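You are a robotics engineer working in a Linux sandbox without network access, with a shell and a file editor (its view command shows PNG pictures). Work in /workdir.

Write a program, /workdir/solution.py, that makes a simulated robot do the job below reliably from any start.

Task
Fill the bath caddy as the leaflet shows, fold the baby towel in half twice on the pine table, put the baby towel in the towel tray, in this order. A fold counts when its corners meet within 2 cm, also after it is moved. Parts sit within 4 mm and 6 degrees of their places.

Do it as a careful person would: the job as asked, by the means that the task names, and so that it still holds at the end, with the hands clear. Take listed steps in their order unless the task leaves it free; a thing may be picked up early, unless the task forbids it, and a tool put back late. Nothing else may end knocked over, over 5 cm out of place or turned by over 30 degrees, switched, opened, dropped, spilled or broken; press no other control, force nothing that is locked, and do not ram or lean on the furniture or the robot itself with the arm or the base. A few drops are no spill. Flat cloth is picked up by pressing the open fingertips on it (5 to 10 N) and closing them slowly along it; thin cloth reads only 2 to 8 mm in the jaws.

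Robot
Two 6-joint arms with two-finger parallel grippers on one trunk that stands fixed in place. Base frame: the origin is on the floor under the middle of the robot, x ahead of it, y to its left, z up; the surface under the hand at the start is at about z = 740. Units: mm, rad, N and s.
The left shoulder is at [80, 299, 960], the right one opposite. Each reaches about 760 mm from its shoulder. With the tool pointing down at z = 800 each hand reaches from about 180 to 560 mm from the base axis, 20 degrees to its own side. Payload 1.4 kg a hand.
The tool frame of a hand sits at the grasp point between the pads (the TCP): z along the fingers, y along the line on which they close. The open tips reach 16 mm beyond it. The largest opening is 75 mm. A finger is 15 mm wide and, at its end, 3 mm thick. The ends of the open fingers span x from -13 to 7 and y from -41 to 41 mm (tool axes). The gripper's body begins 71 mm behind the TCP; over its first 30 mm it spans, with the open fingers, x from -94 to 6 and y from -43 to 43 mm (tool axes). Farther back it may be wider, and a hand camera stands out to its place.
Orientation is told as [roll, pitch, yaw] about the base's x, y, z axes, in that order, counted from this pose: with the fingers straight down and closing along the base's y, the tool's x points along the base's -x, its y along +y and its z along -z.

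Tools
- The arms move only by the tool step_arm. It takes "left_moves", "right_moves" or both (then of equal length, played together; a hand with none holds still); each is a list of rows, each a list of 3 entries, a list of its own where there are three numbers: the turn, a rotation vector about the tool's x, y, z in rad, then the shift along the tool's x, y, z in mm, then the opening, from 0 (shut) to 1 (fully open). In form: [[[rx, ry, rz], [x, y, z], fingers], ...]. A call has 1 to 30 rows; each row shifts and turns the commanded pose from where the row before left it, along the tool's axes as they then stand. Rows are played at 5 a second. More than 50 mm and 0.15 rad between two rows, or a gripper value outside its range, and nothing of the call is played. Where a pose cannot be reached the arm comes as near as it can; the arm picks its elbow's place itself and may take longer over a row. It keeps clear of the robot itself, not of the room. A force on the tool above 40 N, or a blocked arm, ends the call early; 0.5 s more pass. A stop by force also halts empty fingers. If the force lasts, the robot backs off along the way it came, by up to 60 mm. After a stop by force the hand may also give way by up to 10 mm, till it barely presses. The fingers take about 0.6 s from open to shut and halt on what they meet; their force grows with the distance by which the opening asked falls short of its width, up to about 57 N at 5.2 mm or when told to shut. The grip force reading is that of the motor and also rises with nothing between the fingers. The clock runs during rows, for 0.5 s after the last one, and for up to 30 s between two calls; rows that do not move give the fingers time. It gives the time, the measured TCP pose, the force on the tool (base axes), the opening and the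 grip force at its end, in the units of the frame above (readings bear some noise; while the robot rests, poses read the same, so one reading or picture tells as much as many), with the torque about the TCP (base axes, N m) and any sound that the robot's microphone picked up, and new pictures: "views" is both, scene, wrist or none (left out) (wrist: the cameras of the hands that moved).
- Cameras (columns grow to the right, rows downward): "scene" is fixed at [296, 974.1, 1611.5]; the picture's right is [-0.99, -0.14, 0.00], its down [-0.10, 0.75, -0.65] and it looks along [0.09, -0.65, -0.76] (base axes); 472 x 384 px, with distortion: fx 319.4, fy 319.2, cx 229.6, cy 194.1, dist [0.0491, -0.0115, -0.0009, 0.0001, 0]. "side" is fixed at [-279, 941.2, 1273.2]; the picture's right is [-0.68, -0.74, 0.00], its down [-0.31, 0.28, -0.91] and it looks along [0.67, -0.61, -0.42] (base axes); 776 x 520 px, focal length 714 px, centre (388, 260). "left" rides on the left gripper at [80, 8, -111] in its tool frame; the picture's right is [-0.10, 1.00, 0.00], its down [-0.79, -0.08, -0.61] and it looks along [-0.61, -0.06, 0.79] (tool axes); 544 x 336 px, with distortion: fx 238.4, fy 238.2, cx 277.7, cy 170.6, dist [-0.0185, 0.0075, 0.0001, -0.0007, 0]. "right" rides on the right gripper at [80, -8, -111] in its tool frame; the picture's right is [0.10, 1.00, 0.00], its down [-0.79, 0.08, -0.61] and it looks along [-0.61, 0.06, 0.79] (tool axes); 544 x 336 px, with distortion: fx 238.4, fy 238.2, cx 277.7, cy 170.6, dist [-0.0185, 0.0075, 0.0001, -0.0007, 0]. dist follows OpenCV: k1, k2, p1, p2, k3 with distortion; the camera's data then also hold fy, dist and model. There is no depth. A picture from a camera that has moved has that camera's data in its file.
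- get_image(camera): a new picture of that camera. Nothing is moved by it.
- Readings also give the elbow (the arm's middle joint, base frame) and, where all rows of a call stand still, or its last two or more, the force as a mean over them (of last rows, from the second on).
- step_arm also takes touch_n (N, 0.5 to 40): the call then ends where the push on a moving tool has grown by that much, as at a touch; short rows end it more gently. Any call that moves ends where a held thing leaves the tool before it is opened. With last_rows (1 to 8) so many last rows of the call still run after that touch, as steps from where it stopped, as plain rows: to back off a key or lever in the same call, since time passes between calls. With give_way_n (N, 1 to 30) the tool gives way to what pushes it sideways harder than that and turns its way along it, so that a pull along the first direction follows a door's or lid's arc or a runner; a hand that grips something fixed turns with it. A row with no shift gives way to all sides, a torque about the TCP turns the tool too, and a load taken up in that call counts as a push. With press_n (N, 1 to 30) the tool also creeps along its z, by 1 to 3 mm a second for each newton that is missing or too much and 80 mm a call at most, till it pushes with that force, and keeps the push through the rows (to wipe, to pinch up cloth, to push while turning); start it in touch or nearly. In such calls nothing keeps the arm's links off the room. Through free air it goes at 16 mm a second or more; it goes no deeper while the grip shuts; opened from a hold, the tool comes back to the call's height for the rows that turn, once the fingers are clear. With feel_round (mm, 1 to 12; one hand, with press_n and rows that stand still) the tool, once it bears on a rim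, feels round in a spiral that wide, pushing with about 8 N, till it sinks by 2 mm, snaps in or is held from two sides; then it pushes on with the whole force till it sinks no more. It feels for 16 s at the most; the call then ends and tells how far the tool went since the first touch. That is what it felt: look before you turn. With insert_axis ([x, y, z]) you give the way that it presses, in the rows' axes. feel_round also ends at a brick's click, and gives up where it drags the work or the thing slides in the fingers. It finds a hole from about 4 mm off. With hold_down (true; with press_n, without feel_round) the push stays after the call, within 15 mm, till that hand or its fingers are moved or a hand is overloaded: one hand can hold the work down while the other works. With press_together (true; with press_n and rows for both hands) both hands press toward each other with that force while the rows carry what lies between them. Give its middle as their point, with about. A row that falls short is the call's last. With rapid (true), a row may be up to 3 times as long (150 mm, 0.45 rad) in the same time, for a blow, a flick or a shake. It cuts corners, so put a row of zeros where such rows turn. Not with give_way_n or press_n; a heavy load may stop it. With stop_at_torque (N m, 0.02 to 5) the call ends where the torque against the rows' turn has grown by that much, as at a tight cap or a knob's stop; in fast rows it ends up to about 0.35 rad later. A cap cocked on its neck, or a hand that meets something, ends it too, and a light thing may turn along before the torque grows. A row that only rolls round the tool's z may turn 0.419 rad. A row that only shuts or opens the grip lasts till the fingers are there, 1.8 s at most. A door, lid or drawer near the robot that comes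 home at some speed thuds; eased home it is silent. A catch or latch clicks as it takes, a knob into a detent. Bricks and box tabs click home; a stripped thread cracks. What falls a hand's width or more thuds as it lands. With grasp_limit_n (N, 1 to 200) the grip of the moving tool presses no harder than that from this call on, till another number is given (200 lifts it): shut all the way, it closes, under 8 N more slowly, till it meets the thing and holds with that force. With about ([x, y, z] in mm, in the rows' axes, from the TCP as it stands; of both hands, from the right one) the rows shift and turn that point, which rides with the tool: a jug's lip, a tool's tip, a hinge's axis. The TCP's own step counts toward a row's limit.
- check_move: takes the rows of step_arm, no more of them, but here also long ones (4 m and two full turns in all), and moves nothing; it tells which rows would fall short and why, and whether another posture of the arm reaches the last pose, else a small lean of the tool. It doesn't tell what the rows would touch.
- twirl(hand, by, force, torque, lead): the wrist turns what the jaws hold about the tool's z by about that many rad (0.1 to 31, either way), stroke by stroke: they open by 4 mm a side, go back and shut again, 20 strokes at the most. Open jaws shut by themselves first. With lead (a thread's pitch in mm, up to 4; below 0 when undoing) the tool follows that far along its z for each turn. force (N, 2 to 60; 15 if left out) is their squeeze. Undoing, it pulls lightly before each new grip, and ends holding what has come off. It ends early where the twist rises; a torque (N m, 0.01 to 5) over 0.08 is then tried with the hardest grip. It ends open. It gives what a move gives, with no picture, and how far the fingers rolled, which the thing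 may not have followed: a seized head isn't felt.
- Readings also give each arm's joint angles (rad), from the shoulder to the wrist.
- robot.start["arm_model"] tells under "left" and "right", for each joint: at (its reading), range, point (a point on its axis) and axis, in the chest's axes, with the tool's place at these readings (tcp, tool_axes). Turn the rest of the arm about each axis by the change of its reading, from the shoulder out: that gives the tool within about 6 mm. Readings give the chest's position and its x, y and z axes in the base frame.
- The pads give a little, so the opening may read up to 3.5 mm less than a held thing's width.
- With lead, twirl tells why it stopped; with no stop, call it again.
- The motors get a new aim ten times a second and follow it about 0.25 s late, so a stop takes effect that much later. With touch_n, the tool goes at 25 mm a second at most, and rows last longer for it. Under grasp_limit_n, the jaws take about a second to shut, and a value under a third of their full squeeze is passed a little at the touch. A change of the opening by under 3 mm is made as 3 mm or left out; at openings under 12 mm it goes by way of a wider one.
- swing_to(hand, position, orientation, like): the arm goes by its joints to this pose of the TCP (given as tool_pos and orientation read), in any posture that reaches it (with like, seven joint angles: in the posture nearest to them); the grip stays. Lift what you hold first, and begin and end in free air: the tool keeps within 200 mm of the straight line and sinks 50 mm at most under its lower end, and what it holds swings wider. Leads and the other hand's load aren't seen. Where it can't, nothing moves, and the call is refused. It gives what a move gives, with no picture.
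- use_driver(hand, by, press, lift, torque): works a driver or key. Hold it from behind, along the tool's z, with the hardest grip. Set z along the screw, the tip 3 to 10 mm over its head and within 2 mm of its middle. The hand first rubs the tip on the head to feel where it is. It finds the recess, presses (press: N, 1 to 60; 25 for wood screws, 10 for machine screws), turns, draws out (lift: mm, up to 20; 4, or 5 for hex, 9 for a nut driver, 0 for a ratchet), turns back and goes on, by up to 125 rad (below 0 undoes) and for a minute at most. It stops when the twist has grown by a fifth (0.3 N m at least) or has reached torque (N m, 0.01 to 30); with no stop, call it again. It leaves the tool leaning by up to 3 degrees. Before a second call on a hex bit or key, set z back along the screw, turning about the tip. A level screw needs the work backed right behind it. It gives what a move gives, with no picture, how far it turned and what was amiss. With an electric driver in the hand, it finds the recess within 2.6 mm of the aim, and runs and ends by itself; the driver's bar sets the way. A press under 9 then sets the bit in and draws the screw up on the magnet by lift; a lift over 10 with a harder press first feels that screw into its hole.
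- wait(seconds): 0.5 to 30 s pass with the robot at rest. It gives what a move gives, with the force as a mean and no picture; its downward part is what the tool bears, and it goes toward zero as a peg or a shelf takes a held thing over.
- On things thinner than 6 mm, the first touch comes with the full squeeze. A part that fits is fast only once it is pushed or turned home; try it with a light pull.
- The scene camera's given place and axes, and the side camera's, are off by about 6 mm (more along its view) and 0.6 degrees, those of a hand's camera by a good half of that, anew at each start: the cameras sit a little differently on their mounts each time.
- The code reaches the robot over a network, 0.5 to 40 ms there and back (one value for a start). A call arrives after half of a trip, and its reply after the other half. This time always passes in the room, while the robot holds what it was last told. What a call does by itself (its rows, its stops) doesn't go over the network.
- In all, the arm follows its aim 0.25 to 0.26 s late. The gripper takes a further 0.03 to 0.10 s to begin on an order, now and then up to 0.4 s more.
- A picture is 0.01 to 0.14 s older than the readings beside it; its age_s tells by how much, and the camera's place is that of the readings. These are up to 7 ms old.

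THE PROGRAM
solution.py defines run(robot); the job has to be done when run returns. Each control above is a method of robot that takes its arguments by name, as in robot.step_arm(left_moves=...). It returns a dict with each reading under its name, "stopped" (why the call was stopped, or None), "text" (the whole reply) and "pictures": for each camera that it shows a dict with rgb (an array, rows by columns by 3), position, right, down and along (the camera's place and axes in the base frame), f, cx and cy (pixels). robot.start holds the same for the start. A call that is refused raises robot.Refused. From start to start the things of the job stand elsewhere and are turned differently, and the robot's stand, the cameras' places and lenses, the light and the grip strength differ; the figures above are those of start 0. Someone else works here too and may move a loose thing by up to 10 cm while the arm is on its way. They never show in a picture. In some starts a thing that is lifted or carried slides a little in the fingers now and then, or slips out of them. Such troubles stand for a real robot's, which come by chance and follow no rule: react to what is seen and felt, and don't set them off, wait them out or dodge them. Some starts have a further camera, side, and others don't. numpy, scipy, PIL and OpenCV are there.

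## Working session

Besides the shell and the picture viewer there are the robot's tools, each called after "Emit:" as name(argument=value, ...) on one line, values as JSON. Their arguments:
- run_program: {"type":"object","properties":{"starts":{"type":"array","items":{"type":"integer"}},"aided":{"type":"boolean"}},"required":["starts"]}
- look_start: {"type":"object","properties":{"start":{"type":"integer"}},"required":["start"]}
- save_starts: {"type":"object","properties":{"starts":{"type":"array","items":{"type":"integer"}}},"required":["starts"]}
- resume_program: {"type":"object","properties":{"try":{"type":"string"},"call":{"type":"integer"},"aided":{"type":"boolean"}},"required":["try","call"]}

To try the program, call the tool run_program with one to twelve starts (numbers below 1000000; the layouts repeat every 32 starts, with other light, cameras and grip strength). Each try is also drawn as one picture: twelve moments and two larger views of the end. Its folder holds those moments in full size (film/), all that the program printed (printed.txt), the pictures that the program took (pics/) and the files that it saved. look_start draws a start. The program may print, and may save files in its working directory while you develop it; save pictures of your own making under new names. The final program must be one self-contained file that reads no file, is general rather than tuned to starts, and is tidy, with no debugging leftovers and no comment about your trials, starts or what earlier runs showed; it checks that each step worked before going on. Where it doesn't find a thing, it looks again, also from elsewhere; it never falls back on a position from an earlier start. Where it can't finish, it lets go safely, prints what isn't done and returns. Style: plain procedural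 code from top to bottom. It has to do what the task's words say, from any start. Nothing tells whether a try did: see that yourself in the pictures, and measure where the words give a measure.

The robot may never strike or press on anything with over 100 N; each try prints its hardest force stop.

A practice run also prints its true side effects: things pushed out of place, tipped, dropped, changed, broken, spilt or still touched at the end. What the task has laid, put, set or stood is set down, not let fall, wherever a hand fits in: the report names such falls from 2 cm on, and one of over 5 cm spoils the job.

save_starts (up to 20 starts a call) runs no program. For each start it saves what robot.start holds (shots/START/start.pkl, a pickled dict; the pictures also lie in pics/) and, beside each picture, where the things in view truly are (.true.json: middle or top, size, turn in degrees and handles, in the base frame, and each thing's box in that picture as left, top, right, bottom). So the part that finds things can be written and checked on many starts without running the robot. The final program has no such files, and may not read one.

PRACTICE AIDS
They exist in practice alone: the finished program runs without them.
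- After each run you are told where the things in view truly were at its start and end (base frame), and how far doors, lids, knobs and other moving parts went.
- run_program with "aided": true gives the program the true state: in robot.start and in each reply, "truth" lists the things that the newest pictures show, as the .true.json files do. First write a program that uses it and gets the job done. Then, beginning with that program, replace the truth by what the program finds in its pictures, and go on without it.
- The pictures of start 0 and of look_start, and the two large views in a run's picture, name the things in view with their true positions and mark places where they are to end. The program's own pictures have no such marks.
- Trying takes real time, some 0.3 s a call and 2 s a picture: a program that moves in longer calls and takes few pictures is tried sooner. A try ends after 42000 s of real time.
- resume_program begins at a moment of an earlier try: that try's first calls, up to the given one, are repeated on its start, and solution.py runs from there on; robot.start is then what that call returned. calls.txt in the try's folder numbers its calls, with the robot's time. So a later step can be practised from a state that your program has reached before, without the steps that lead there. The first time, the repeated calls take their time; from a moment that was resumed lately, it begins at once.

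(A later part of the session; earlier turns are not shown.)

```bash
cd /workdir && grep -v '^  ' runs/093_start11/log.txt | cut -c1-210; grep -c SINK runs/093_start11/log.txt
```

```text
== first divider mark 52
survey 69 [('first', 'e-4,-4,-0 y2 t0/0'), ('secon', 'e-3,-2,0 y2 t0/0'), ('soap', 'e-3,1,-1 y-1 t0/0'), ('cream', 'e-3,-4,0 t0/0'), ('duck', 'e-3,0,1 y0 t0/0'), ('bath ', 'e-2,-1,1 t0/0'), ('shamp', 'e-4,0,0 t
PLAN 69 first divider final c4 (0, 18) l0.4 [342.4 446.7 745.9]
 picked 83 True w 3.2 ['s0.88 n50'] [0.3 0.2 0.1]
 letgo 115 z 8.7 [-0.1, 0.2, 3.6]
 SITS 119 first divider True s0.98 n65 (array([-0.1, -0.1,  0.2]), 179, 't0') TRUE off [ 1. -0.  0.] yaw 0 tilt 1
== second divider mark 119
PLAN 119 second divider final c4 (0, 18) l0.3 [319.4 495.1 745.1]
 picked 133 True w 3.2 ['s1.00 n29'] [1.1 0.2 0.5]
 letgo 161 z 3.1 [-0.2, -0.6, 3.6]
 SITS 165 second divider True s1.00 n68 (array([-0.2, -0.8,  0. ]), 179, 't1') TRUE off [ 1. -0.  0.] yaw 0 tilt 0
== soap mark 165
PLAN 165 bath foam bottle [370. 715. 740.] c1 (0, 3) l0.5 [442.5 549.4 740. ]
 picked 178 True w 37.0 ['s0.72 n167'] [-0.1  0.7  0.1]
 letgo 194 z -1.3 [0.9, 0.5, 4.0]
PLAN 196 soap final c8 (1, 12) l0.5 [548.1 560.5 739.2]
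 picked 214 True w 35.6 ['s0.93 n60'] [ 0.9 -0.7  0.4]
 letgo 288 z 5.7 None
 SITS 292 soap True s1.00 n25 (array([0. , 2. , 0.3]), 1, 't0') TRUE off [-1.   1.   0.5] yaw 1 tilt 0
== cream jar mark 292
PLAN 292 cream jar final c2 (0, 2) l0.5 [344.2 340.7 741.1]
 picked 305 True w 44.8 ['s0.92 n96'] [0.  1.4 0. ]
 letgo 367 z 3.9 None
 SITS 371 cream jar False s0.92 n80 (array([-2. ,  2.3,  0.5]), 119, 't0') TRUE off [ 0.   1.  -0.5] yaw 0 tilt 0
 FINAL 381 cream jar True s0.99 n138 (array([-0.2,  1.5,  0.7]), 120, 't0') TRUE off [ 0.   1.  -0.5] yaw 0 tilt 0
== duck mark 381
PLAN 381 duck final c13 (0, 0) l0.2 [481.5 449.7 739.9]
 picked 395 True w 33.6 ['s0.84 n75'] [0.5 1.6 0.2]
 letgo 467 z 8.5 None
 SITS 471 duck True s0.94 n39 (array([-0.4,  2.6,  0.3]), 2, 't0') TRUE off [ 0.   3.  -0.5] yaw 1 tilt 0
== bath foam bottle mark 471
PLAN 471 bath foam bottle final c2 (1, 4) l0.8 [372.4 716.1 742.7]
 picked 475 False w 53.6 ['s1.00 n42'] None
PLAN 475 bath foam bottle final c2 (1, 1) l0.8 [378.5 744.1 731. ]
 picked 478 False w 53.6 ['s1.00 n27'] None
PLAN 478 bath foam bottle final c2 (1, 3) l0.8 [376.9 716.6 741.2]
 picked 491 True w 35.4 ['s0.65 n108'] [ 0.3 -0.5 -0. ]
 letgo 686 z -3.5 [0.5, -0.5, 4.3]
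RECOVER 688 bath foam bottle it did not go into its place [367.2 692.1 863.5] [([378.0, 715.0, 802.0], 0, 128.0)]
survey 708 [('bath ', 'e-3,-3,1 t0/0'), ('shamp', 'e-10,-5,-1 t0/0'), ('body ', 'e-5,-6,1 t0/0'), ('massa', 'e2,0,1 t0/0'), ('hairb', 'e0,-4,-0 y2 t0/0'), ('therm', 'e2,-1,1 t0/0')] [770. 370. 740.]
PLAN 708 bath foam bottle final c6 (1, 0) l0.7 [375.  711.9 740.2]
 picked 723 True w 37.6 ['s0.78 n97'] [-0.1 -2.  -0.1]
 letgo 748 z 4.0 [-0.6, -0.4, 3.2]
 SITS 752 bath foam bottle True s0.65 n110 (array([-0.4,  1.7, -0.3]), 104, 't1') TRUE off [-1.  -1.  -0.5] yaw 0 tilt 0
== shampoo bottle mark 752
PLAN 752 shampoo bottle final c3 (1, 3) l1.0 [604.2 665.2 739.1]
 picked 771 True w 34.4 ['s0.94 n77'] [ 0.1 -0.  -0. ]
 letgo 796 z 2.2 [1.1, -0.8, 3.4]
 SITS 800 shampoo bottle True s0.71 n103 (array([ 0. , -3.2, -1.4]), 59, 't1') TRUE off [-0. -2.  0.] yaw 0 tilt 0
== body milk bottle mark 800
PLAN 800 body milk bottle final c2 (0, 5) l0.8 [302.3 632.4 741.4]
 picked 815 True w 31.8 ['s1.00 n89'] [-0.3 -1.  -0.1]
 letgo 840 z -3.3 [1.3, -0.3, 3.8]
RECOVER 842 body milk bottle the hand did not get to its goal [267.3 605.2 861. ] [([305.0, 634.0, 794.0], 0, 131.0)]
survey 862 [('body ', 'e-7,-6,2 t1/0'), ('massa', 'e1,1,0 t0/0'), ('hairb', 'e1,-4,-0 y2 t0/0'), ('therm', 'e1,-0,0 t0/0')] [770. 370. 740.]
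PLAN 862 body milk bottle final c7 (0, 8) l0.7 [298.2 627.6 741.6]
 picked 875 True w 31.8 ['s0.81 n79'] [0.5 1.3 0.1]
 letgo 905 z 2.6 [-0.5, -0.4, 3.0]
 SITS 909 body milk bottle True s0.69 n91 (array([0. , 0.1, 0.8]), 1, 't1') TRUE off [-1.  1.  0.] yaw 0 tilt 0
== massage oil bottle mark 909
PLAN 909 massage oil bottle final c2 (0, 23) l0.7 [478.6 222.2 740.2]
 picked 924 True w 29.0 ['s0.97 n69'] [ 0.  -0.7 -0.1]
 letgo 1007 z 5.5 [1.2, -0.8, 3.9]
 SITS 1011 massage oil bottle True s0.74 n80 (array([0.4, 0.2, 0.3]), 123, 't1') TRUE off [0. 1. 0.] yaw 0 tilt 0
== hairbrush mark 1011
PLAN 1011 hairbrush final c1 (0, 6) l0.5 [332.9 194.8 746. ]
 picked 1022 True w 16.6 ['s0.77 n79'] [ 0.9  0.8 -0.2]
 letgo 1046 z 4.0 [-0.2, -0.5, 4.2]
 SITS 1050 hairbrush True s0.85 n85 (array([0.6, 0.4, 0.3]), 1, 't0') TRUE off [ 1. -0. -0.] yaw 1 tilt 0
== thermometer mark 1050
PLAN 1050 thermometer final c4 (1, 23) l0.7 [393.6 195.1 745.3]
 picked 1061 True w 11.8 ['s0.73 n60'] [0.  0.4 0. ]
 letgo 1093 z 3.5 [0.4, -1.4, 4.0]
 SITS 1097 thermometer True s0.94 n37 (array([-2.6, -1.6, -0.8]), 104, 't4') TRUE off [-2. -2.  0.] yaw 0 tilt 5
 FINAL 1114 first divider True s0.97 n120 (array([-0.3,  2. , -1.2]), 180, 't2') TRUE off [ 1. -0.  0.] yaw 0 tilt 0
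 FINAL 1114 second divider True s0.86 n105 (array([0.4, 0.4, 0.2]), -180, 't2') TRUE off [ 1. -0.  0.] yaw 0 tilt 0
 FINAL 1114 soap False s0.82 n117 (array([-1.9,  2.5, -0.8]), 2, 't0') TRUE off [-1.   1.   0.5] yaw 1 tilt 0
 FINAL 1114 cream jar True s0.81 n206 (array([-0.2,  2.1,  1.2]), 119, 't1') TRUE off [ 0.   1.  -0.5] yaw 0 tilt 0
 FINAL 1114 duck False s0.92 n172 (array([-1.1,  2.8, -0.2]), 1, 't1') TRUE off [ 0.   3.  -0.5] yaw 1 tilt 0
 FINAL 1114 bath foam bottle True s0.71 n196 (array([-1.1, -0. ,  0.2]), 103, 't1') TRUE off [-1.  -1.  -0.5] yaw 0 tilt 0
 FINAL 1114 shampoo bottle True s0.73 n186 (array([ 0.5, -0.6,  0.1]), 60, 't0') TRUE off [-0. -2.  0.] yaw 0 tilt 0
 FINAL 1114 body milk bottle True s0.77 n176 (array([-0.6,  0.5,  0.4]), 1, 't1') TRUE off [-1.  1.  0.] yaw 0 tilt 0
 FINAL 1114 massage oil bottle True s0.88 n128 (array([0.1, 0.6, 0.2]), 123, 't0') TRUE off [0. 1. 0.] yaw 0 tilt 0
 FINAL 1114 hairbrush True s0.83 n210 (array([ 0.7, -0.3,  1.1]), 1, 't0') TRUE off [ 1. -0. -0.] yaw 1 tilt 0
 FINAL 1114 thermometer False s0.76 n111 (array([-2.2, -2.2, -0.4]), 105, 't5') TRUE off [-2. -2.  0.] yaw 0 tilt 5
== soap mark 1114
PLAN 1114 soap final c28 (1, 12) l0.3 [576.2 444.7 745.2]
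 picked 1131 True w 35.6 ['s0.00 n0'] [-0.   0.6  0. ]
RECOVER 1133 soap a pose is out of reach [595.9 436.3 767.7] [([575.0, 444.0, 758.0], 0, 93.0)]
survey 1157 [('soap', 'e4,-1,-6 y-1 t0/0'), ('duck', 'e-1,1,1 y3 t0/0'), ('therm', 'e1,1,-0 t5/5')] [770. 370. 740.]
PLAN 1157 soap final c30 (1, 0) l0.5 [579.3 442.9 740.5]
 picked 1173 True w 35.6 ['s0.00 n0'] [ 0.   2.1 -0. ]
 letgo 1201 z 2.7 None
 SITS 1205 soap None s0.96 n19 (array([2.3, 1.2, 0.5]), 180, 't9') TRUE off [ 6.  -3.   0.5] yaw -1 tilt 0
 FINAL 1215 soap False s0.84 n148 (array([ 4.2, -1.4,  0.9]), 179, 't0') TRUE off [ 6.  -3.   0.5] yaw -1 tilt 0
PLAN 1215 soap final c16 (1, 0) l0.5 [574.5 439.9 746.9]
 picked 1228 True w 35.6 ['s0.00 n0'] [-0.   1.4  0. ]
 letgo 1255 z 4.5 None
 SITS 1259 soap None s0.93 n20 (array([-0.9,  0.3,  2.4]), -180, 't9') TRUE off [ 3.  -2.   0.5] yaw -1 tilt 0
 FINAL 1269 soap True s0.81 n149 (array([ 2.8, -0. ,  1. ]), -179, 't1') TRUE off [ 3.  -2.   0.5] yaw -1 tilt 0
== duck mark 1269
PLAN 1269 duck final c14 (1, 3) l0.8 [579.  292.4 746.3]
 picked 1283 True w 21.2 ['s1.00 n16'] [ 0.8 -3.6  0.2]
 letgo 1298 z 3.5 [0.9, -1.4, 4.5]
RECOVER 1300 duck the caddy is not where it was [548.5 332.5 839.3] [([582.0, 290.0, 770.0], 0, -97.0)]
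survey 1320 [('duck', 'e0,2,1 y3 t0/0'), ('therm', 'e1,2,0 t0/5')] [770. 370. 740.]
PLAN 1320 duck final c18 (1, 3) l0.8 [582.4 291.6 746.4]
 picked 1333 True w 21.2 ['s0.90 n15'] [-0.  -3.7 -0.3]
 letgo 1362 z 3.4 None
 SITS 1366 duck True s0.96 n45 (array([2.3, 0.8, 0.6]), -3, 't1') TRUE off [ 4.   2.  -0.5] yaw -9 tilt 0
== thermometer mark 1366
PLAN 1366 thermometer final c4 (1, 23) l0.7 [644.5 241.5 746.4]
 picked 1380 True w 11.6 ['s0.00 n0'] [0.  1.5 0. ]
 letgo 1411 z 6.3 [1.8, -0.5, 4.2]
 SITS 1415 thermometer None s0.92 n13 (array([-0.3,  1.5,  4.3]), 105, 't1') TRUE off [ 1. -2.  0.] yaw 0 tilt 5
 FINAL 1432 first divider True s0.95 n112 (array([-0.1,  1.2, -0.6]), -180, 't1') TRUE off [ 1. -0.  0.] yaw 0 tilt 0
 FINAL 1432 second divider True s0.87 n119 (array([ 0.2,  0.4, -0.4]), -180, 't1') TRUE off [ 1. -0.  0.] yaw 0 tilt 0
 FINAL 1432 soap True s0.91 n106 (array([ 2.5, -0.6, -0.5]), -180, 't0') TRUE off [ 3.  -2.   0.5] yaw -1 tilt 0
 FINAL 1432 cream jar True s0.82 n210 (array([-0.3,  1.7,  1.5]), 119, 't1') TRUE off [ 0.   1.  -0.5] yaw 0 tilt 0
 FINAL 1432 duck False s0.93 n182 (array([3.3, 2.5, 0. ]), -9, 't1') TRUE off [ 4.   2.  -0.5] yaw -9 tilt 0
 FINAL 1432 bath foam bottle True s0.74 n163 (array([-1.2,  0. ,  0.6]), 102, 't1') TRUE off [-1.  -1.  -0.5] yaw 0 tilt 0
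 FINAL 1432 shampoo bottle True s0.72 n186 (array([ 0.6, -0.5,  0.3]), 59, 't1') TRUE off [-0. -2.  0.] yaw 0 tilt 0
 FINAL 1432 body milk bottle True s0.77 n182 (array([-0.6,  0.3,  0.5]), 0, 't2') TRUE off [-1.  1.  0.] yaw 0 tilt 0
 FINAL 1432 massage oil bottle True s0.85 n137 (array([0.4, 0.9, 0.4]), 124, 't0') TRUE off [0. 1. 0.] yaw 0 tilt 0
 FINAL 1432 hairbrush True s0.77 n155 (array([ 0.7, -0.3,  1.2]), 4, 't0') TRUE off [ 1. -0. -0.] yaw 1 tilt 0
 FINAL 1432 thermometer False s0.82 n123 (array([ 1. , -2.5, -0.2]), 105, 't4') TRUE off [ 1. -2.  0.] yaw 0 tilt 5
== duck mark 1432
PLAN 1432 duck final c19 (1, 3) l0.8 [580.3 287.2 746. ]
 picked 1446 True w 20.8 ['s0.00 n0'] [ 0.  -3.2  0. ]
 letgo 1473 z 3.5 None
 SITS 1477 duck True s0.94 n39 (array([ 1.2, -1.6,  0.3]), -2, 't0') TRUE off [ 3.  -1.  -0.5] yaw -1 tilt 0
== thermometer mark 1477
PLAN 1477 thermometer final c4 (1, 22) l0.7 [648.2 232.6 746.9]
 picked 1492 True w 11.8 ['s0.90 n51'] [ 0.  -0.9  0. ]
Error: CAP
OVER 1501
49
```

```bash
cd /workdir && grep -H -E '^ (SITS|FINAL) [0-9]+ thermometer' runs/*/log.txt | sed -e 's/runs\///; s/\/log.txt://; s/array//; s/thermometer//' | cut -c1-150 | tail -70
```

```text
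050_start23 SITS 1935  True s0.65 n48 (([-2.9, -0.6, -0.2]), 105, 't2') TRUE off [-2.  -1.  -4.8] yaw 0 tilt 3
050_start35 SITS 735  True s0.60 n39 (([1.1, 0.2, 0.2]), 90, 't0') TRUE off [ 1.3 -1.1 -4.8] yaw 0 tilt 0
050_start35 FINAL 752  True s0.73 n81 (([ 1. ,  0.2, -0.6]), 90, 't1') TRUE off [ 1.3 -1.1 -4.8] yaw 0 tilt 0
050_start6 SITS 710  True s0.73 n46 (([-0.1, -0.5,  0. ]), 14, 't0') TRUE off [-0.7  0.3 -4.8] yaw 0 tilt 1
050_start6 FINAL 727  True s0.85 n103 (([-0.9,  0.2,  0.4]), 14, 't1') TRUE off [-0.7  0.3 -4.8] yaw 0 tilt 1
050_start8 SITS 2495  None s0.93 n20 (([-3.3,  2.2,  1. ]), 105, 't0') TRUE off [ 1.   1.3 -4.8] yaw 0 tilt 0
050_start9 SITS 691  True s0.74 n37 (([ 0.2, -0.4,  0. ]), 30, 't0') TRUE off [ 0.7 -0.  -4.8] yaw 0 tilt 0
050_start9 FINAL 707  True s0.83 n76 (([ 0.2, -0.4,  0.4]), 30, 't0') TRUE off [ 0.7 -0.  -4.8] yaw 0 tilt 0
050_start9 FINAL 813  True s0.88 n68 (([ 0.6, -0.4, -0.1]), 30, 't0') TRUE off [ 0.7 -0.  -4.8] yaw 0 tilt 0
051_start12 SITS 598  True s0.82 n40 (([-3.8,  0.7, -0.4]), -31, 't1') TRUE off [-2.2 -0.   0. ] yaw 0 tilt 4
051_start13 SITS 607  True s0.91 n44 (([0.5, 0.1, 0.1]), 105, 't0') TRUE off [-0.3 -0.   0. ] yaw 0 tilt 0
051_start13 FINAL 624  True s0.73 n102 (([ 0.2, -0.1, -0.1]), 106, 't0') TRUE off [-0.3 -0.   0. ] yaw 0 tilt 0
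051_start15 SITS 619  True s0.89 n36 (([-3.2,  1.4, -0.2]), 0, 't1') TRUE off [-2.5  1.9  0. ] yaw 0 tilt 3
051_start15 FINAL 636  True s0.98 n43 (([-2.2,  0.9,  0.5]), 0, 't3') TRUE off [-2.5  1.9  0. ] yaw 0 tilt 3
051_start22 SITS 655  True s0.73 n49 (([ 0.8, -0.7,  0.1]), -45, 't0') TRUE off [ 1.6 -1.   0. ] yaw 0 tilt 0
051_start22 FINAL 672  True s0.69 n109 (([ 1. , -1.1, -0.4]), -45, 't0') TRUE off [ 1.6 -1.   0. ] yaw 0 tilt 0
051_start23 SITS 964  True s0.76 n43 (([ 0.5,  0.1, -0.1]), 75, 't1') TRUE off [ 1. -0.  0.] yaw 0 tilt 0
051_start23 FINAL 981  True s0.80 n91 (([ 0.5,  0.8, -0.4]), 75, 't0') TRUE off [ 1. -0.  0.] yaw 0 tilt 0
051_start6 SITS 602  True s0.73 n46 (([ 0.5, -0.5,  0.1]), 0, 't0') TRUE off [0.3 0.5 0. ] yaw 0 tilt 0
051_start6 FINAL 619  True s0.74 n99 (([ 0.8, -0.1,  0.5]), 0, 't0') TRUE off [0.3 0.5 0. ] yaw 0 tilt 0
051_start8 SITS 777  True s0.67 n42 (([-1.7, -3.6, -1.2]), 106, 't1') TRUE off [ 0.7 -0.9  0. ] yaw 0 tilt 1
051_start8 FINAL 794  True s0.75 n95 (([ 0.6, -1.3, -0.3]), 107, 't1') TRUE off [ 0.7 -0.9  0. ] yaw 0 tilt 1
078_start1 SITS 649  True s0.90 n44 (([-0. ,  1.1,  0.3]), 105, 't0') TRUE off [0.4 1.3 0. ] yaw 0 tilt 0
078_start1 FINAL 666  True s0.83 n82 (([-0.1,  1.3, -0.4]), 105, 't0') TRUE off [0.4 1.3 0. ] yaw 0 tilt 0
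078_start21 SITS 553  True s0.71 n41 (([0.7, 0.3, 0.1]), 74, 't0') TRUE off [1. 1. 0.] yaw 0 tilt 0
078_start21 FINAL 570  True s0.82 n95 (([0.5, 0.3, 0.3]), 75, 't0') TRUE off [1. 1. 0.] yaw 0 tilt 0
078_start24 SITS 549  True s0.87 n47 (([ 0.5,  0.8, -0. ]), 150, 't0') TRUE off [1.8 0.8 0. ] yaw 0 tilt 0
078_start24 FINAL 566  True s0.80 n85 (([ 0.7,  0.9, -0.1]), 150, 't0') TRUE off [1.8 0.8 0. ] yaw 0 tilt 0
078_start27 SITS 630  True s0.83 n43 (([-0.3,  0.6, -0.1]), 106, 't0') TRUE off [0. 1. 0.] yaw 0 tilt 0
078_start27 FINAL 647  True s0.65 n117 (([-0.2,  0.5, -0.3]), 106, 't0') TRUE off [0. 1. 0.] yaw 0 tilt 0
078_start5 SITS 570  True s0.72 n48 (([-0.1, -1.1, -0.2]), 90, 't0') TRUE off [ 0.6 -1.   0. ] yaw 0 tilt 0
078_start5 FINAL 587  True s0.84 n90 (([ 0.2,  0.2, -0.5]), 90, 't1') TRUE off [ 0.6 -1.   0. ] yaw 0 tilt 0
078_start7 SITS 566  True s0.75 n45 (([2.3, 1.9, 0.3]), 45, 't2') TRUE off [2. 1. 0.] yaw 0 tilt 3
078_start7 FINAL 583  True s0.74 n129 (([ 1.8,  1.4, -0.3]), 45, 't3') TRUE off [2. 1. 0.] yaw 0 tilt 3
078_start7 FINAL 642  True s0.75 n89 (([1.8, 1.9, 0.2]), 45, 't3') TRUE off [2. 1. 0.] yaw 0 tilt 3
078_start9 SITS 648  True s0.83 n43 (([-0.4, -0.8, -0.1]), 0, 't0') TRUE off [-0.4 -1.   0. ] yaw 0 tilt 1
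078_start9 FINAL 664  True s0.84 n78 (([ 0.2, -1. ,  0.3]), 0, 't1') TRUE off [-0.4 -1.   0. ] yaw 0 tilt 1
093_start11 SITS 1097  True s0.94 n37 (([-2.6, -1.6, -0.8]), 104, 't4') TRUE off [-2. -2.  0.] yaw 0 tilt 5
093_start11 FINAL 1114  False s0.76 n111 (([-2.2, -2.2, -0.4]), 105, 't5') TRUE off [-2. -2.  0.] yaw 0 tilt 5
093_start11 SITS 1415  None s0.92 n13 (([-0.3,  1.5,  4.3]), 105, 't1') TRUE off [ 1. -2.  0.] yaw 0 tilt 5
093_start11 FINAL 1432  False s0.82 n123 (([ 1. , -2.5, -0.2]), 105, 't4') TRUE off [ 1. -2.  0.] yaw 0 tilt 5
093_start12 SITS 658  True s0.84 n43 (([ 1. , -1. ,  0.1]), -30, 't1') TRUE off [ 0.8 -1.9  0. ] yaw 0 tilt 0
093_start12 FINAL 674  True s0.77 n98 (([ 0.9, -1.2,  0. ]), -30, 't0') TRUE off [ 0.8 -1.9  0. ] yaw 0 tilt 0
093_start12 FINAL 759  True s0.52 n36 (([-0.2, -0.4,  0.1]), -30, 't0') TRUE off [ 0.8 -0.9  0. ] yaw 0 tilt 0
093_start13 SITS 626  True s0.87 n43 (([-0.1, -0.1,  0.1]), 105, 't0') TRUE off [-1.3  1.   0. ] yaw 0 tilt 1
093_start13 FINAL 643  True s0.70 n98 (([-0.4,  0.3, -0. ]), 106, 't1') TRUE off [-1.3  1.   0. ] yaw 0 tilt 1
093_start14 SITS 556  True s0.55 n42 (([-1.6, -0.8, -0. ]), 90, 't2') TRUE off [-2. -2.  0.] yaw 0 tilt 5
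093_start14 FINAL 573  False s0.79 n118 (([-2.4, -2.6, -0.2]), 90, 't5') TRUE off [-2. -2.  0.] yaw 0 tilt 5
093_start14 SITS 622  True s0.93 n40 (([0.9, 0. , 0. ]), 135, 't0') TRUE off [ 1. -0.  0.] yaw 0 tilt 0
093_start14 FINAL 639  True s0.69 n94 (([0.5, 0.4, 0.1]), 135, 't0') TRUE off [ 1. -0.  0.] yaw 0 tilt 0
093_start15 SITS 777  True s0.85 n43 (([ 0.5, -0.5,  0. ]), -15, 't0') TRUE off [1.2 0.2 0. ] yaw 0 tilt 0
093_start15 FINAL 794  True s0.92 n42 (([ 0.8, -0.5,  0.6]), -16, 't1') TRUE off [1.2 0.2 0. ] yaw 0 tilt 0
093_start20 SITS 728  True s0.71 n62 (([-0.4, -3.6, -0.8]), 75, 't1') TRUE off [-1.4 -3.5  0. ] yaw 0 tilt 5
093_start20 FINAL 745  False s0.81 n104 (([-2.3, -3.1, -0.3]), 76, 't5') TRUE off [-1.4 -3.5  0. ] yaw 0 tilt 5
093_start20 SITS 796  True s0.77 n58 (([-4.3, -5.3, -1.6]), 45, 't2') TRUE off [-2.4 -3.3  0. ] yaw 0 tilt 8
093_start20 FINAL 813  False s0.84 n91 (([-2.4, -2.8, -1. ]), 45, 't6') TRUE off [-2.4 -3.3  0. ] yaw 0 tilt 8
093_start20 SITS 905  True s0.83 n56 (([-3.6, -4.4, -1.3]), 29, 't2') TRUE off [-2.1 -2.3  0. ] yaw 0 tilt 6
093_start20 FINAL 922  False s0.79 n90 (([-2. , -2.1, -0.6]), 29, 't5') TRUE off [-2.1 -2.3  0. ] yaw 0 tilt 6
093_start20 SITS 1037  True s0.80 n64 (([-3.4, -1.8, -0.9]), -1, 't1') TRUE off [-2.1 -2.3  0. ] yaw 0 tilt 6
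093_start20 FINAL 1054  False s0.85 n103 (([-2.6, -2.9, -0.3]), -1, 't5') TRUE off [-2.1 -2.3  0. ] yaw 0 tilt 6
093_start23 SITS 654  True s0.74 n48 (([0.6, 1. , 0. ]), 60, 't1') TRUE off [1. 1. 0.] yaw 0 tilt 0
093_start23 FINAL 671  True s0.74 n100 (([ 0.7,  1. , -0.6]), 60, 't0') TRUE off [1. 1. 0.] yaw 0 tilt 0
093_start34 SITS 649  True s0.89 n41 (([-0.5, -3.8, -0.3]), 120, 't2') TRUE off [ 0.9 -2.9  0. ] yaw 0 tilt 4
093_start34 FINAL 666  True s0.82 n90 (([ 0.7, -2.1, -0. ]), 120, 't4') TRUE off [ 0.9 -2.9  0. ] yaw 0 tilt 4
093_start6 SITS 582  True s0.73 n44 (([-2.9, -1.1, -0.2]), 1, 't2') TRUE off [-2.6 -0.9  0. ] yaw 0 tilt 3
093_start6 FINAL 599  True s0.76 n101 (([-2.1, -0.7,  0.3]), 1, 't4') TRUE off [-2.6 -0.9  0. ] yaw 0 tilt 3
093_start8 SITS 934  None s0.83 n17 (([-3.2,  3.8,  1.4]), 105, 't0') TRUE off [-0.9  0.6  0. ] yaw 0 tilt 2
093_start8 FINAL 951  True s0.72 n104 (([-1.8,  0.4, -0.2]), 105, 't2') TRUE off [-0.9  0.6  0. ] yaw 0 tilt 2
093_start9 SITS 718  True s0.80 n44 (([ 1.1,  2.1, -0.1]), 0, 't2') TRUE off [0.7 2.  0. ] yaw 0 tilt 2
093_start9 FINAL 734  True s0.78 n66 (([1.1, 1.2, 0.3]), 0, 't2') TRUE off [0.7 2.  0. ] yaw 0 tilt 2
```

```bash
cd /workdir && cat src/p4_things.py
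```

```text
# ---------------------------------------------------------------- the things
# Each has its frame at the middle of its foot. A grip is the point that is held, how far the
# tips reach past it, the width there, the directions in which the jaws may close and how little
# it is liked. A release is a pose off the place that makes room for the hand, and how little it is liked.

FLOOR = 6.0
YAWS = 24
ANY_WAY, ACROSS_Y, ACROSS_X = range(YAWS), (0, YAWS // 2), (YAWS // 4, 3 * YAWS // 4)


def new_thing(name, place, parts, solids, grips, **traits):
    traits = dict(dict(alike=YAWS, socket=False, rim=34.0, foot=0.0, stand=None, squeeze=35.0, sway=(12, 8, 25), releases=[], fallen=[rot_x(np.pi / 2)]), **traits)
    return Record(name=name, place=np.array([*place, FLOOR]), parts=parts, solids=solids, grips=grips,
                  points=np.vstack([points for points, _ in parts]), pose=None, placed=False, askew=False, alarms=0, spurned=[], **traits)


def bottle(name, colours, x, r, h):
    body = turned((2.7, 0.955 * r), (h - 40, 0.965 * r), (h - 31, 0.73 * r + 2.7), (h - 23.5, 0.36 * r + 6.4), (h - 18, 9.7))
    return new_thing(name, (x, 40), [(body, colours), (turned((h - 18, 12), (h - 2, 12), (h, 10)), "white")],
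                     [(0, 0, r, r, r, 0, h - 32), (0, 0, *[r / 2 + 6.5] * 3, 0, h - 22), (0, 0, 12, 12, 12, 0, h)],
                     [((0, 0, z), 11, 2 * r, ANY_WAY, 0) for z in range(max(h - 48, 54), 52, -16)] + [((0, 0, h - 9), 8, 24, ANY_WAY, 4)], socket=True)


def divider(name, x):
    return new_thing(name, (x, -29), [(plate(4, 73.2, 44.7) + 0.9 * UP, "teal")], [(0, 0, 2, 37, 0, 0, 46)],
                     [((0, 0, 35), 14, 4, ACROSS_X, 0)], alike=2, socket=True, rim=27.0, foot=6.0, stand=(0, 0, 9, 28, 0, -6, 15),
                     squeeze=45.0, fallen=[rot_y(np.pi / 2)])


def on_edge(half_width, roll):
    """The release of a thing that stands on one long edge of its foot."""
    edge = np.array([0, -half_width * np.sign(roll), 0])
    return (edge - rot_x(roll) @ edge, rot_x(roll)), 1 + 20 * roll ** 2


def leaflet_parts():
    """The things for the caddy, in the leaflet's order."""
    body = np.maximum(oval((0, 0, 13.7), (25.5, 18.7, 18.4)), [-99, -99, 0])
    return [
        divider("first divider", -55), divider("second divider", 21),
        new_thing("soap", (-93, -29), [(block(52, 36, (0, 12, 1.5), (3, 12, 0.6), (12, 12, 0), (23, 12, 1.9)), "lilac")],
                  [(0, 0, 26, 18, 10, 0, 24)], [((0, 0, 12), 8, 36, ACROSS_Y, 0), ((0, 0, 16), 5, 36, ACROSS_Y, 2), ((0, 0, 14), 5, 52, ACROSS_X, 1)],
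                  alike=2, squeeze=20.0, releases=[on_edge(16.5, roll) for roll in (-0.45, -0.3, -0.15, 0.15, 0.3, 0.45)]
                  + [((lift * UP, rot_y(-0.11)), lift ** 2 / 18) for lift in (9, 13, 17)]),
        new_thing("cream jar", (-17, -29), [(turned((34, 22.7), (44, 22.7), (46, 20.5)), "red"), (turned((1.4, 22.1), (34, 22.1)), "white")],
                  [(0, 0, 23, 23, 23, 0, 47)], [((0, 0, 38), 10, 46, ANY_WAY, 0)], fallen=[rot_x(np.pi / 2), rot_x(np.pi)]),
        new_thing("duck", (59, -29), [(body, "yellow"), (oval((11, 0, 37), [12] * 3), "yellow"), (oval((-21.3, 0, 25.6), [5.6] * 3), "yellow"),
                                      (oval((25.3, 0, 34.8), (4.9, 5.8, 2.6)), "orange")],
                  [(0, 0, 26, 19, 19, 0, 27), (11, 0, 12, 12, 12, 0, 49)],
                  [((0, 0, 14), 10, 37, ACROSS_Y, 0), ((11, 0, 37), 6, 24, [k for k in ANY_WAY if k % 12 not in (4, 5, 6, 7, 8)], 12)],
                  alike=1, squeeze=8.0, sway=(16, 16, 150), fallen=[rot_x(1.4), rot_x(-1.4)]),
        bottle("bath foam bottle", "yellow white", -101, 20, 125), bottle("shampoo bottle", "blue", -45, 18.5, 118),
        bottle("body milk bottle", "pink white", 11, 17, 108), bottle("massage oil bottle", "green", 67, 15, 98),
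        new_thing("hairbrush", (116, -35), [(oval((8.1, 0, 105), (8.1, 14, 14)), "white"), (oval((0, 0, 105), (6, 16, 16)), "beech"),
                                            (turned((1, 7.2), (79, 7.3), (89, 5.3)), "beech")],
                  [(0, 0, 7.5, 7.5, 7.5, 0, 88), (4, 0, 11, 15, 6, 88, 120)], [((4, 0, 104), 14, 20, ACROSS_X, 0)],
                  alike=1, socket=True, sway=(50, 25, 25), foot=5.0, stand=(0, 31, 22, 52, 0, -5, 27), fallen=[rot_y(-np.pi / 2), rot_y(np.pi / 2)]),
        new_thing("thermometer", (116, 37), [(turned((9.5, 4.8), (13.5, 6.25), (99, 6.25), (102.5, 5), (104, 3.5)), "orange")], [(0, 0, 6.5, 6.5, 6.5, 0, 104)],
                  [((0, 0, 60), 12, 13, ANY_WAY, 0), ((0, 0, 88), 12, 13, ANY_WAY, 2)], socket=True, foot=5.0, stand=(0, 0, 22, 22, 22, -5, 27))]


CADDY_SOLIDS = [(0, 40, 133, 31, 0, 0, 40), (115, 0, 18, 71, 0, 0, 40), (0, -69, 133, 2, 0, 0, 33), (-131, 0, 2, 71, 0, 0, 33),
                *[(x, y, 7, 3.5, 0, 0, 33) for x in (-55, 21) for y in (-63.5, 5.5)]]
LEAFLET_SLOPE = 0.47
LEAFLET_SOLID = (100, 0, 100, 212, 0, 0, 300)
ROBOT_SOLIDS = [(40, 0, 135, 450, 0, 780, 878), (60, 300, 55, 55, 50, 860, 1000), (60, -300, 55, 55, 50, 860, 1000)]


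def is_upright(pose):
    return pose[1][2, 2] > 0.97


def probe_scores(views, probes, spots, turn):
    """How well points of known colours bear out each of some places, for a thing turned so."""
    total, count = np.zeros(len(spots)), np.full(len(spots), 0.4)
    for view in views:
        for points, colours in probes:
            pixels = project(view, spots[:, None] + points @ turn.T).reshape(len(spots), -1, 2)
            seen = in_sight(view, pixels) / (len(points) * len(probes))
            total += (sample(colour_map(view, colours), pixels) * seen).sum(1)
            count += seen.sum(1)
    return total / count


def grid(centre, half_x, half_y, step):
    return centre + np.array([[x, y, 0] for x in np.arange(-half_x, half_x + 1, step) for y in np.arange(-half_y, half_y + 1, step)])


def colour_spots(views, thing, height, known):
    """Places near which a picture shows a patch of the thing's colour, of about its size, each with that picture."""
    points, colours = thing.parts[0]
    size = np.sort(np.ptp(points, axis=0))[1:].prod()
    spots = []
    for view in views:
        patch = (colour_map(view, colours.split()[0]) > 0.5) & ~view.hidden
        _, _, stats, middles = cv2.connectedComponentsWithStats(cv2.morphologyEx(np.uint8(patch), cv2.MORPH_OPEN, np.ones((2, 2))))
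        for area, spot in zip(stats[1:, 4], on_level(view, middles, TABLE + height)[1:]):
            share = area * (np.linalg.norm(spot - view.p) / view.focal[0]) ** 2 / size
            if area > 14 and 0.06 < share < 5 and 130 < spot[0] < 860 and -150 < spot[1] < 1000:
                spots.append((min(share, 1) - screened(view.p, 3 * spot[None] - 2 * view.p, known)[0], spot, view))
    chosen = []
    for _, spot, view in sorted(spots, key=lambda item: -item[0]):
        if all(np.linalg.norm(spot - other) > 25 or view is not seen_in for other, seen_in in chosen):
            chosen.append((spot, view))
    return chosen[:18]


def colour_probes(thing):
    """Points spread through each part of a thing, with its colours."""
    random = np.random.default_rng(0)
    return [(random.dirichlet(np.full(len(points), 1.0 / len(points)), 30) @ points, colours) for points, colours in thing.parts]


def fit_resting(views, thing, pose, spread, screens, doubt=1):
    """Fit a resting thing in each picture; doubt is how far the cameras' heights and tilts may be off, in their usual errors.
    Gives the best picture's pose and share, the most points in sight, and how much all the pictures together speak for it."""
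    tilt, rise = (5 * doubt, 1.5 * doubt) if is_upright(pose) else (120, 4)
    fits = [fit_outline([view], thing.parts, pose, freedom(pose, [spread, spread, rise], [tilt, tilt, 150]), screens, (12, 8, 5, 3, 2, 2))
            for view in views if in_sight(view, project(view, placed(thing.points, pose))).any()]
    pose, share, _ = max(fits, key=lambda fit: (fit[1] - 0.3) * min(fit[2], 70), default=(pose, 0, 0))
    return Record(pose=pose, share=share, count=max((fit[2] for fit in fits), default=0),
                  support=sum((fit[1] - 0.3) * min(fit[2], 70) for fit in fits))


def search_thing(views, thing, tip, others, hints):
    """The best fit of a thing anywhere on the table, standing (tip is no turn) or tipped over, or None."""
    standing = tip[2, 2] > 0.9
    lift = thing.foot if standing else -(thing.points @ tip[2]).min()
    middle, solids = thing.parts[0][0].mean(0), gather(others)
    probes = colour_probes(thing)
    yaws = np.linspace(0, 2 * np.pi / (thing.alike if standing else 1), 1 if standing and thing.alike == YAWS else YAWS, endpoint=False)

    def is_free(pose):
        return clearance(np.array([[*placed(middle, pose), 0]]), solids) > 2

    guesses = []
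    for spot, view in colour_spots(views, thing, lift + middle @ tip[2], solids) + [(spot, None) for spot in hints]:
        options = []
        for turn in (rot_z(yaw) @ tip for yaw in yaws):
            spots = grid(np.r_[(spot - turn @ middle)[:2], TABLE + lift], *[21 if len(yaws) > 1 else 48] * 2, 3)
            scores = probe_scores(views, probes, spots, turn) + (probe_scores([view], probes, spots, turn) if view else 0.5)
            options.append((scores.max(), (spots[scores.argmax()], turn)))
        guesses += sorted((option for option in options if is_free(option[1])), key=lambda item: -item[0])[:3]
    fits = [fit_resting(views, thing, pose, 10, gather(others + [(pose, [thing.stand])]) if standing and thing.stand else solids)
            for score, pose in sorted(guesses, key=lambda item: -item[0])[:14] if score > 0.6]
    return max((fit for fit in fits if is_free(fit.pose) and fit.share > 0.45 and fit.support > 6), key=lambda fit: fit.support, default=None)


def find_leaflet(views):
    """The pose of the leaflet's foot: white above it, wood before and beside it."""
    margin = [[LEAFLET_SLOPE * z, y, z] for z in (7, 14) for y in range(-200, 201, 25)] + [[LEAFLET_SLOPE * z, y, z] for z in (40, 80, 120) for y in (-203, 203)]
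    wood = [[-9, y, 0] for y in range(-200, 201, 25)] + [[x, y, 0] for x in (0, 5, 10, 15) for y in (-222, 222)]
    probes = [(np.array(margin, float), "white"), (np.array(wood, float), "pine")]
    spots = grid(np.array([700, 400, TABLE]), 200, 300, 10)
    scores = [(probe_scores(views, probes, spots, rot_z(yaw)), yaw) for yaw in np.radians(np.arange(-36, 37, 3))]
    best, yaw = max(scores, key=lambda item: item[0].max())
    return (spots[best.argmax()], rot_z(yaw)), best.max()
```

```bash
cd /workdir && awk '/^== thermometer/{p=1} p' runs/093_start20/log.txt | grep -v -E 'FINAL.*(divider|soap|jar|duck|bottle|brush)' | sed 's/array//g' | cut -c1-190 | head -70
```

```text
== thermometer mark 686
PLAN 686 thermometer final c3 (1, 23) l0.6 [356.7 188.  745.7]
  refit 690 thermometer 0.73 s0.75 n62 e2,-0,1 t0/0
  refit 693 thermometer 0.72 s0.75 n74 e6,-1,2 t0/0
 picked 697 True w 11.5 ['s0.64 n61'] [0.1 0.6 0.1]
  hand 700 ['s0.79 n93', 's0.61 n113'] e6,-1,2 t0/0 d [ 1.   0.  -0.2] [-0.9  5.1  0.7] w 11.5
  caddy cs0.91 n81 (([-0.3,  1.1,  0.2]), ([ 0.2, -4.4,  1.7]))
  SLID 703 ['s0.64 n102', 's0.60 n113'] e5,-2,0 t3/0 d [ 6.7  0.3 -0.1] [-2.1 62.2  2.2] w 11.5
  caddy cs0.00 n0 (([0., 0., 0.]), ([0., 0., 0.]))
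  hand 706 ['s0.79 n87'] e5,-0,-0 t3/1 d [ 0.1  0.3 -0. ] [-5.1  0.4  3.8] w 11.5
  caddy cs0.00 n0 (([0., 0., 0.]), ([0., 0., 0.]))
  move 710 [ 2.5 -0.8  4.5]
  hand 712 ['s0.58 n98', 's0.65 n84'] e5,-1,0 t0/3 d [-0.   0.4 -0. ] [-3.7 -0.   2.8] w 11.5
  caddy cs0.00 n0 (([0., 0., 0.]), ([0., 0., 0.]))
  SINK 724 h 1.4 miss [-0.4 -0.4 -0.6] at [ 1.3 -0.8] end [ 1.3 -0.8]
 letgo 724 z 3.9 [-0.3, -1.1, 4.7]
  caddy cs0.00 n0 (([0., 0., 0.]), ([0., 0., 0.]))
 SITS 728 thermometer True s0.71 n62 (([-0.4, -3.6, -0.8]), 75, 't1') TRUE off [-1.4 -3.5  0. ] yaw 0 tilt 5
  caddy cs0.94 n93 (([-0.2,  0.1, -0.6]), ([ 0.9, -1.2, -0.1]))
  caddy cs0.96 n64 (([0.5, 0.2, 0.4]), ([ 2.3, -4.7,  1.5]))
  caddy cs0.89 n67 (([-0.3, -1.5,  0.5]), ([-0.5,  1.3, -1.1]))
  caddy cs0.96 n74 (([-0.3,  0.4, -0.6]), ([ 0.4,  1.2, -2. ]))
 FINAL 745 thermometer False s0.81 n104 (([-2.3, -3.1, -0.3]), 76, 't5') TRUE off [-1.4 -3.5  0. ] yaw 0 tilt 5
== thermometer mark 745
PLAN 745 thermometer final c3 (1, 1) l0.6 [597.6 108.6 745.9]
  refit 750 thermometer 0.63 s0.60 n38 e3,2,-1 t1/5
  move 751 [ 0.9  1.2 -1.5]
  refit 753 thermometer 0.55 s0.36 n42 e2,2,-0 t0/5
 picked 760 True w 11.7 ['s0.56 n26'] [0.7 3.1 0.2]
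  hand 763 ['s0.79 n62'] e4,1,2 t0/4 d [-2.3 -0.2  0.7] [  1.7 -13.4  -1.1] w 11.7
  caddy cs0.00 n0 (([0., 0., 0.]), ([0., 0., 0.]))
  hand 767 ['s0.85 n80'] e3,0,1 t1/4 d [-1.6  0.3  0.2] [-4.1 -8.6  2.8] w 11.7
  caddy cs1.00 n28 (([0., 0., 0.]), ([0., 0., 0.]))
  hand 773 ['s0.83 n80'] e3,-1,1 t0/5 d [-1.5  0.6  0.2] [-6.5 -8.1  4.4] w 11.5
  caddy cs0.00 n0 (([0., 0., 0.]), ([0., 0., 0.]))
  move 777 [-0.3  1.5 -1.6]
  move 781 [ 0.   1.5 -1.3]
  SINK 792 h 1.0 miss [ 0.   1.5 -1.3] at [-0.5 -0.7] end [-0.5 -0.7]
 letgo 792 z 3.0 [-4.2, 0.9, 3.4]
  caddy cs0.97 n33 (([ 0.3, -0.4,  1.1]), ([-1.9, -2.1, -2.4]))
 SITS 796 thermometer True s0.77 n58 (([-4.3, -5.3, -1.6]), 45, 't2') TRUE off [-2.4 -3.3  0. ] yaw 0 tilt 8
  caddy cs0.90 n78 (([-0.7,  0.6,  0.4]), ([ 0.7, -1.2,  5. ]))
  caddy cs0.98 n102 (([-0.3, -0.7,  0.3]), ([ 1.5,  0.4, -6.1]))
  caddy cs0.90 n61 (([0.3, 0.3, 0.9]), ([ 0.2, -1.8,  3.4]))
  caddy cs0.95 n76 (([ 1. ,  0.3, -0.2]), ([ 3. , -0.9,  3. ]))
 FINAL 813 thermometer False s0.84 n91 (([-2.4, -2.8, -1. ]), 45, 't6') TRUE off [-2.4 -3.3  0. ] yaw 0 tilt 8
== duck mark 813
PLAN 813 duck final c10 (0, 0) l0.6 [519.  143.5 745.9]
  refit 817 duck 0.95 s0.95 n50 e3,-2,1 y-1 t0/0
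  refit 820 duck 0.94 s0.95 n32 e1,3,3 y0 t0/0
  move 822 [-1.  -1.4 -1.8]
  refit 824 duck 0.88 s0.85 n28 e1,2,3 y-1 t0/0
 picked 828 True w 33.9 ['s0.62 n28'] [-0.2 -1.7 -0.2]
  hand 831 ['s0.84 n69'] e1,3,1 y1 t1/1 d [-0.8  0.3  0.5] [17.2 13.2 22.1] w 33.9
  caddy cs0.87 n33 (([-0.7, -0.2, -0.5]), ([-7.2, -5.6, -4.1]))
  hand 834 ['s0.88 n53'] e1,3,1 y1 t0/1 d [-0.9  0.2  0.3] [12.2 11.  12.9] w 33.9
  caddy cs0.89 n48 (([-0.4, -1.3, -0.6]), ([-2.2,  2.8,  0.7]))
  hand 837 ['s0.87 n67'] e1,3,2 y1 t1/1 d [-1.   0.4  0.4] [13.5 -0.1 20.4] w 33.9
  caddy cs0.87 n34 (([0.5, 0.1, 0.8]), ([ 6.1, -1.1, -3.7]))
  SINK 853 h 3.5 miss [-1.3 -0.1 -0.7] at [2.1 0.1] end [ 2. -0.]
  hand 855 ['s0.00 n0', 's0.00 n0'] e0,4,0 y3 t1/0 d [0.1 0.2 0.2] [ -7.1   2.6 -13.4] w 33.9
  caddy cs0.00 n0 (([0., 0., 0.]), ([0., 0., 0.]))
 letgo 855 z 2.8 None
  caddy cs0.94 n45 (([-0.2, -0.4, -0.6]), ([-4.1, -1. ,  1.7]))
 SITS 859 duck True s0.97 n31 (([1.3, 1.7, 1.2]), 1, 't0') TRUE off [ 4.1  1.7 -0.5] yaw -1 tilt 0
== thermometer mark 859
PLAN 859 thermometer final c3 (1, 2) l0.6 [590.  108.8 745.4]
  refit 863 thermometer 0.69 s0.57 n51 e-1,0,-1 t1/8
  refit 866 thermometer 0.69 s0.59 n56 e2,0,-0 t1/8
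  move 867 [ 2.3  1.5 -0.7]
```

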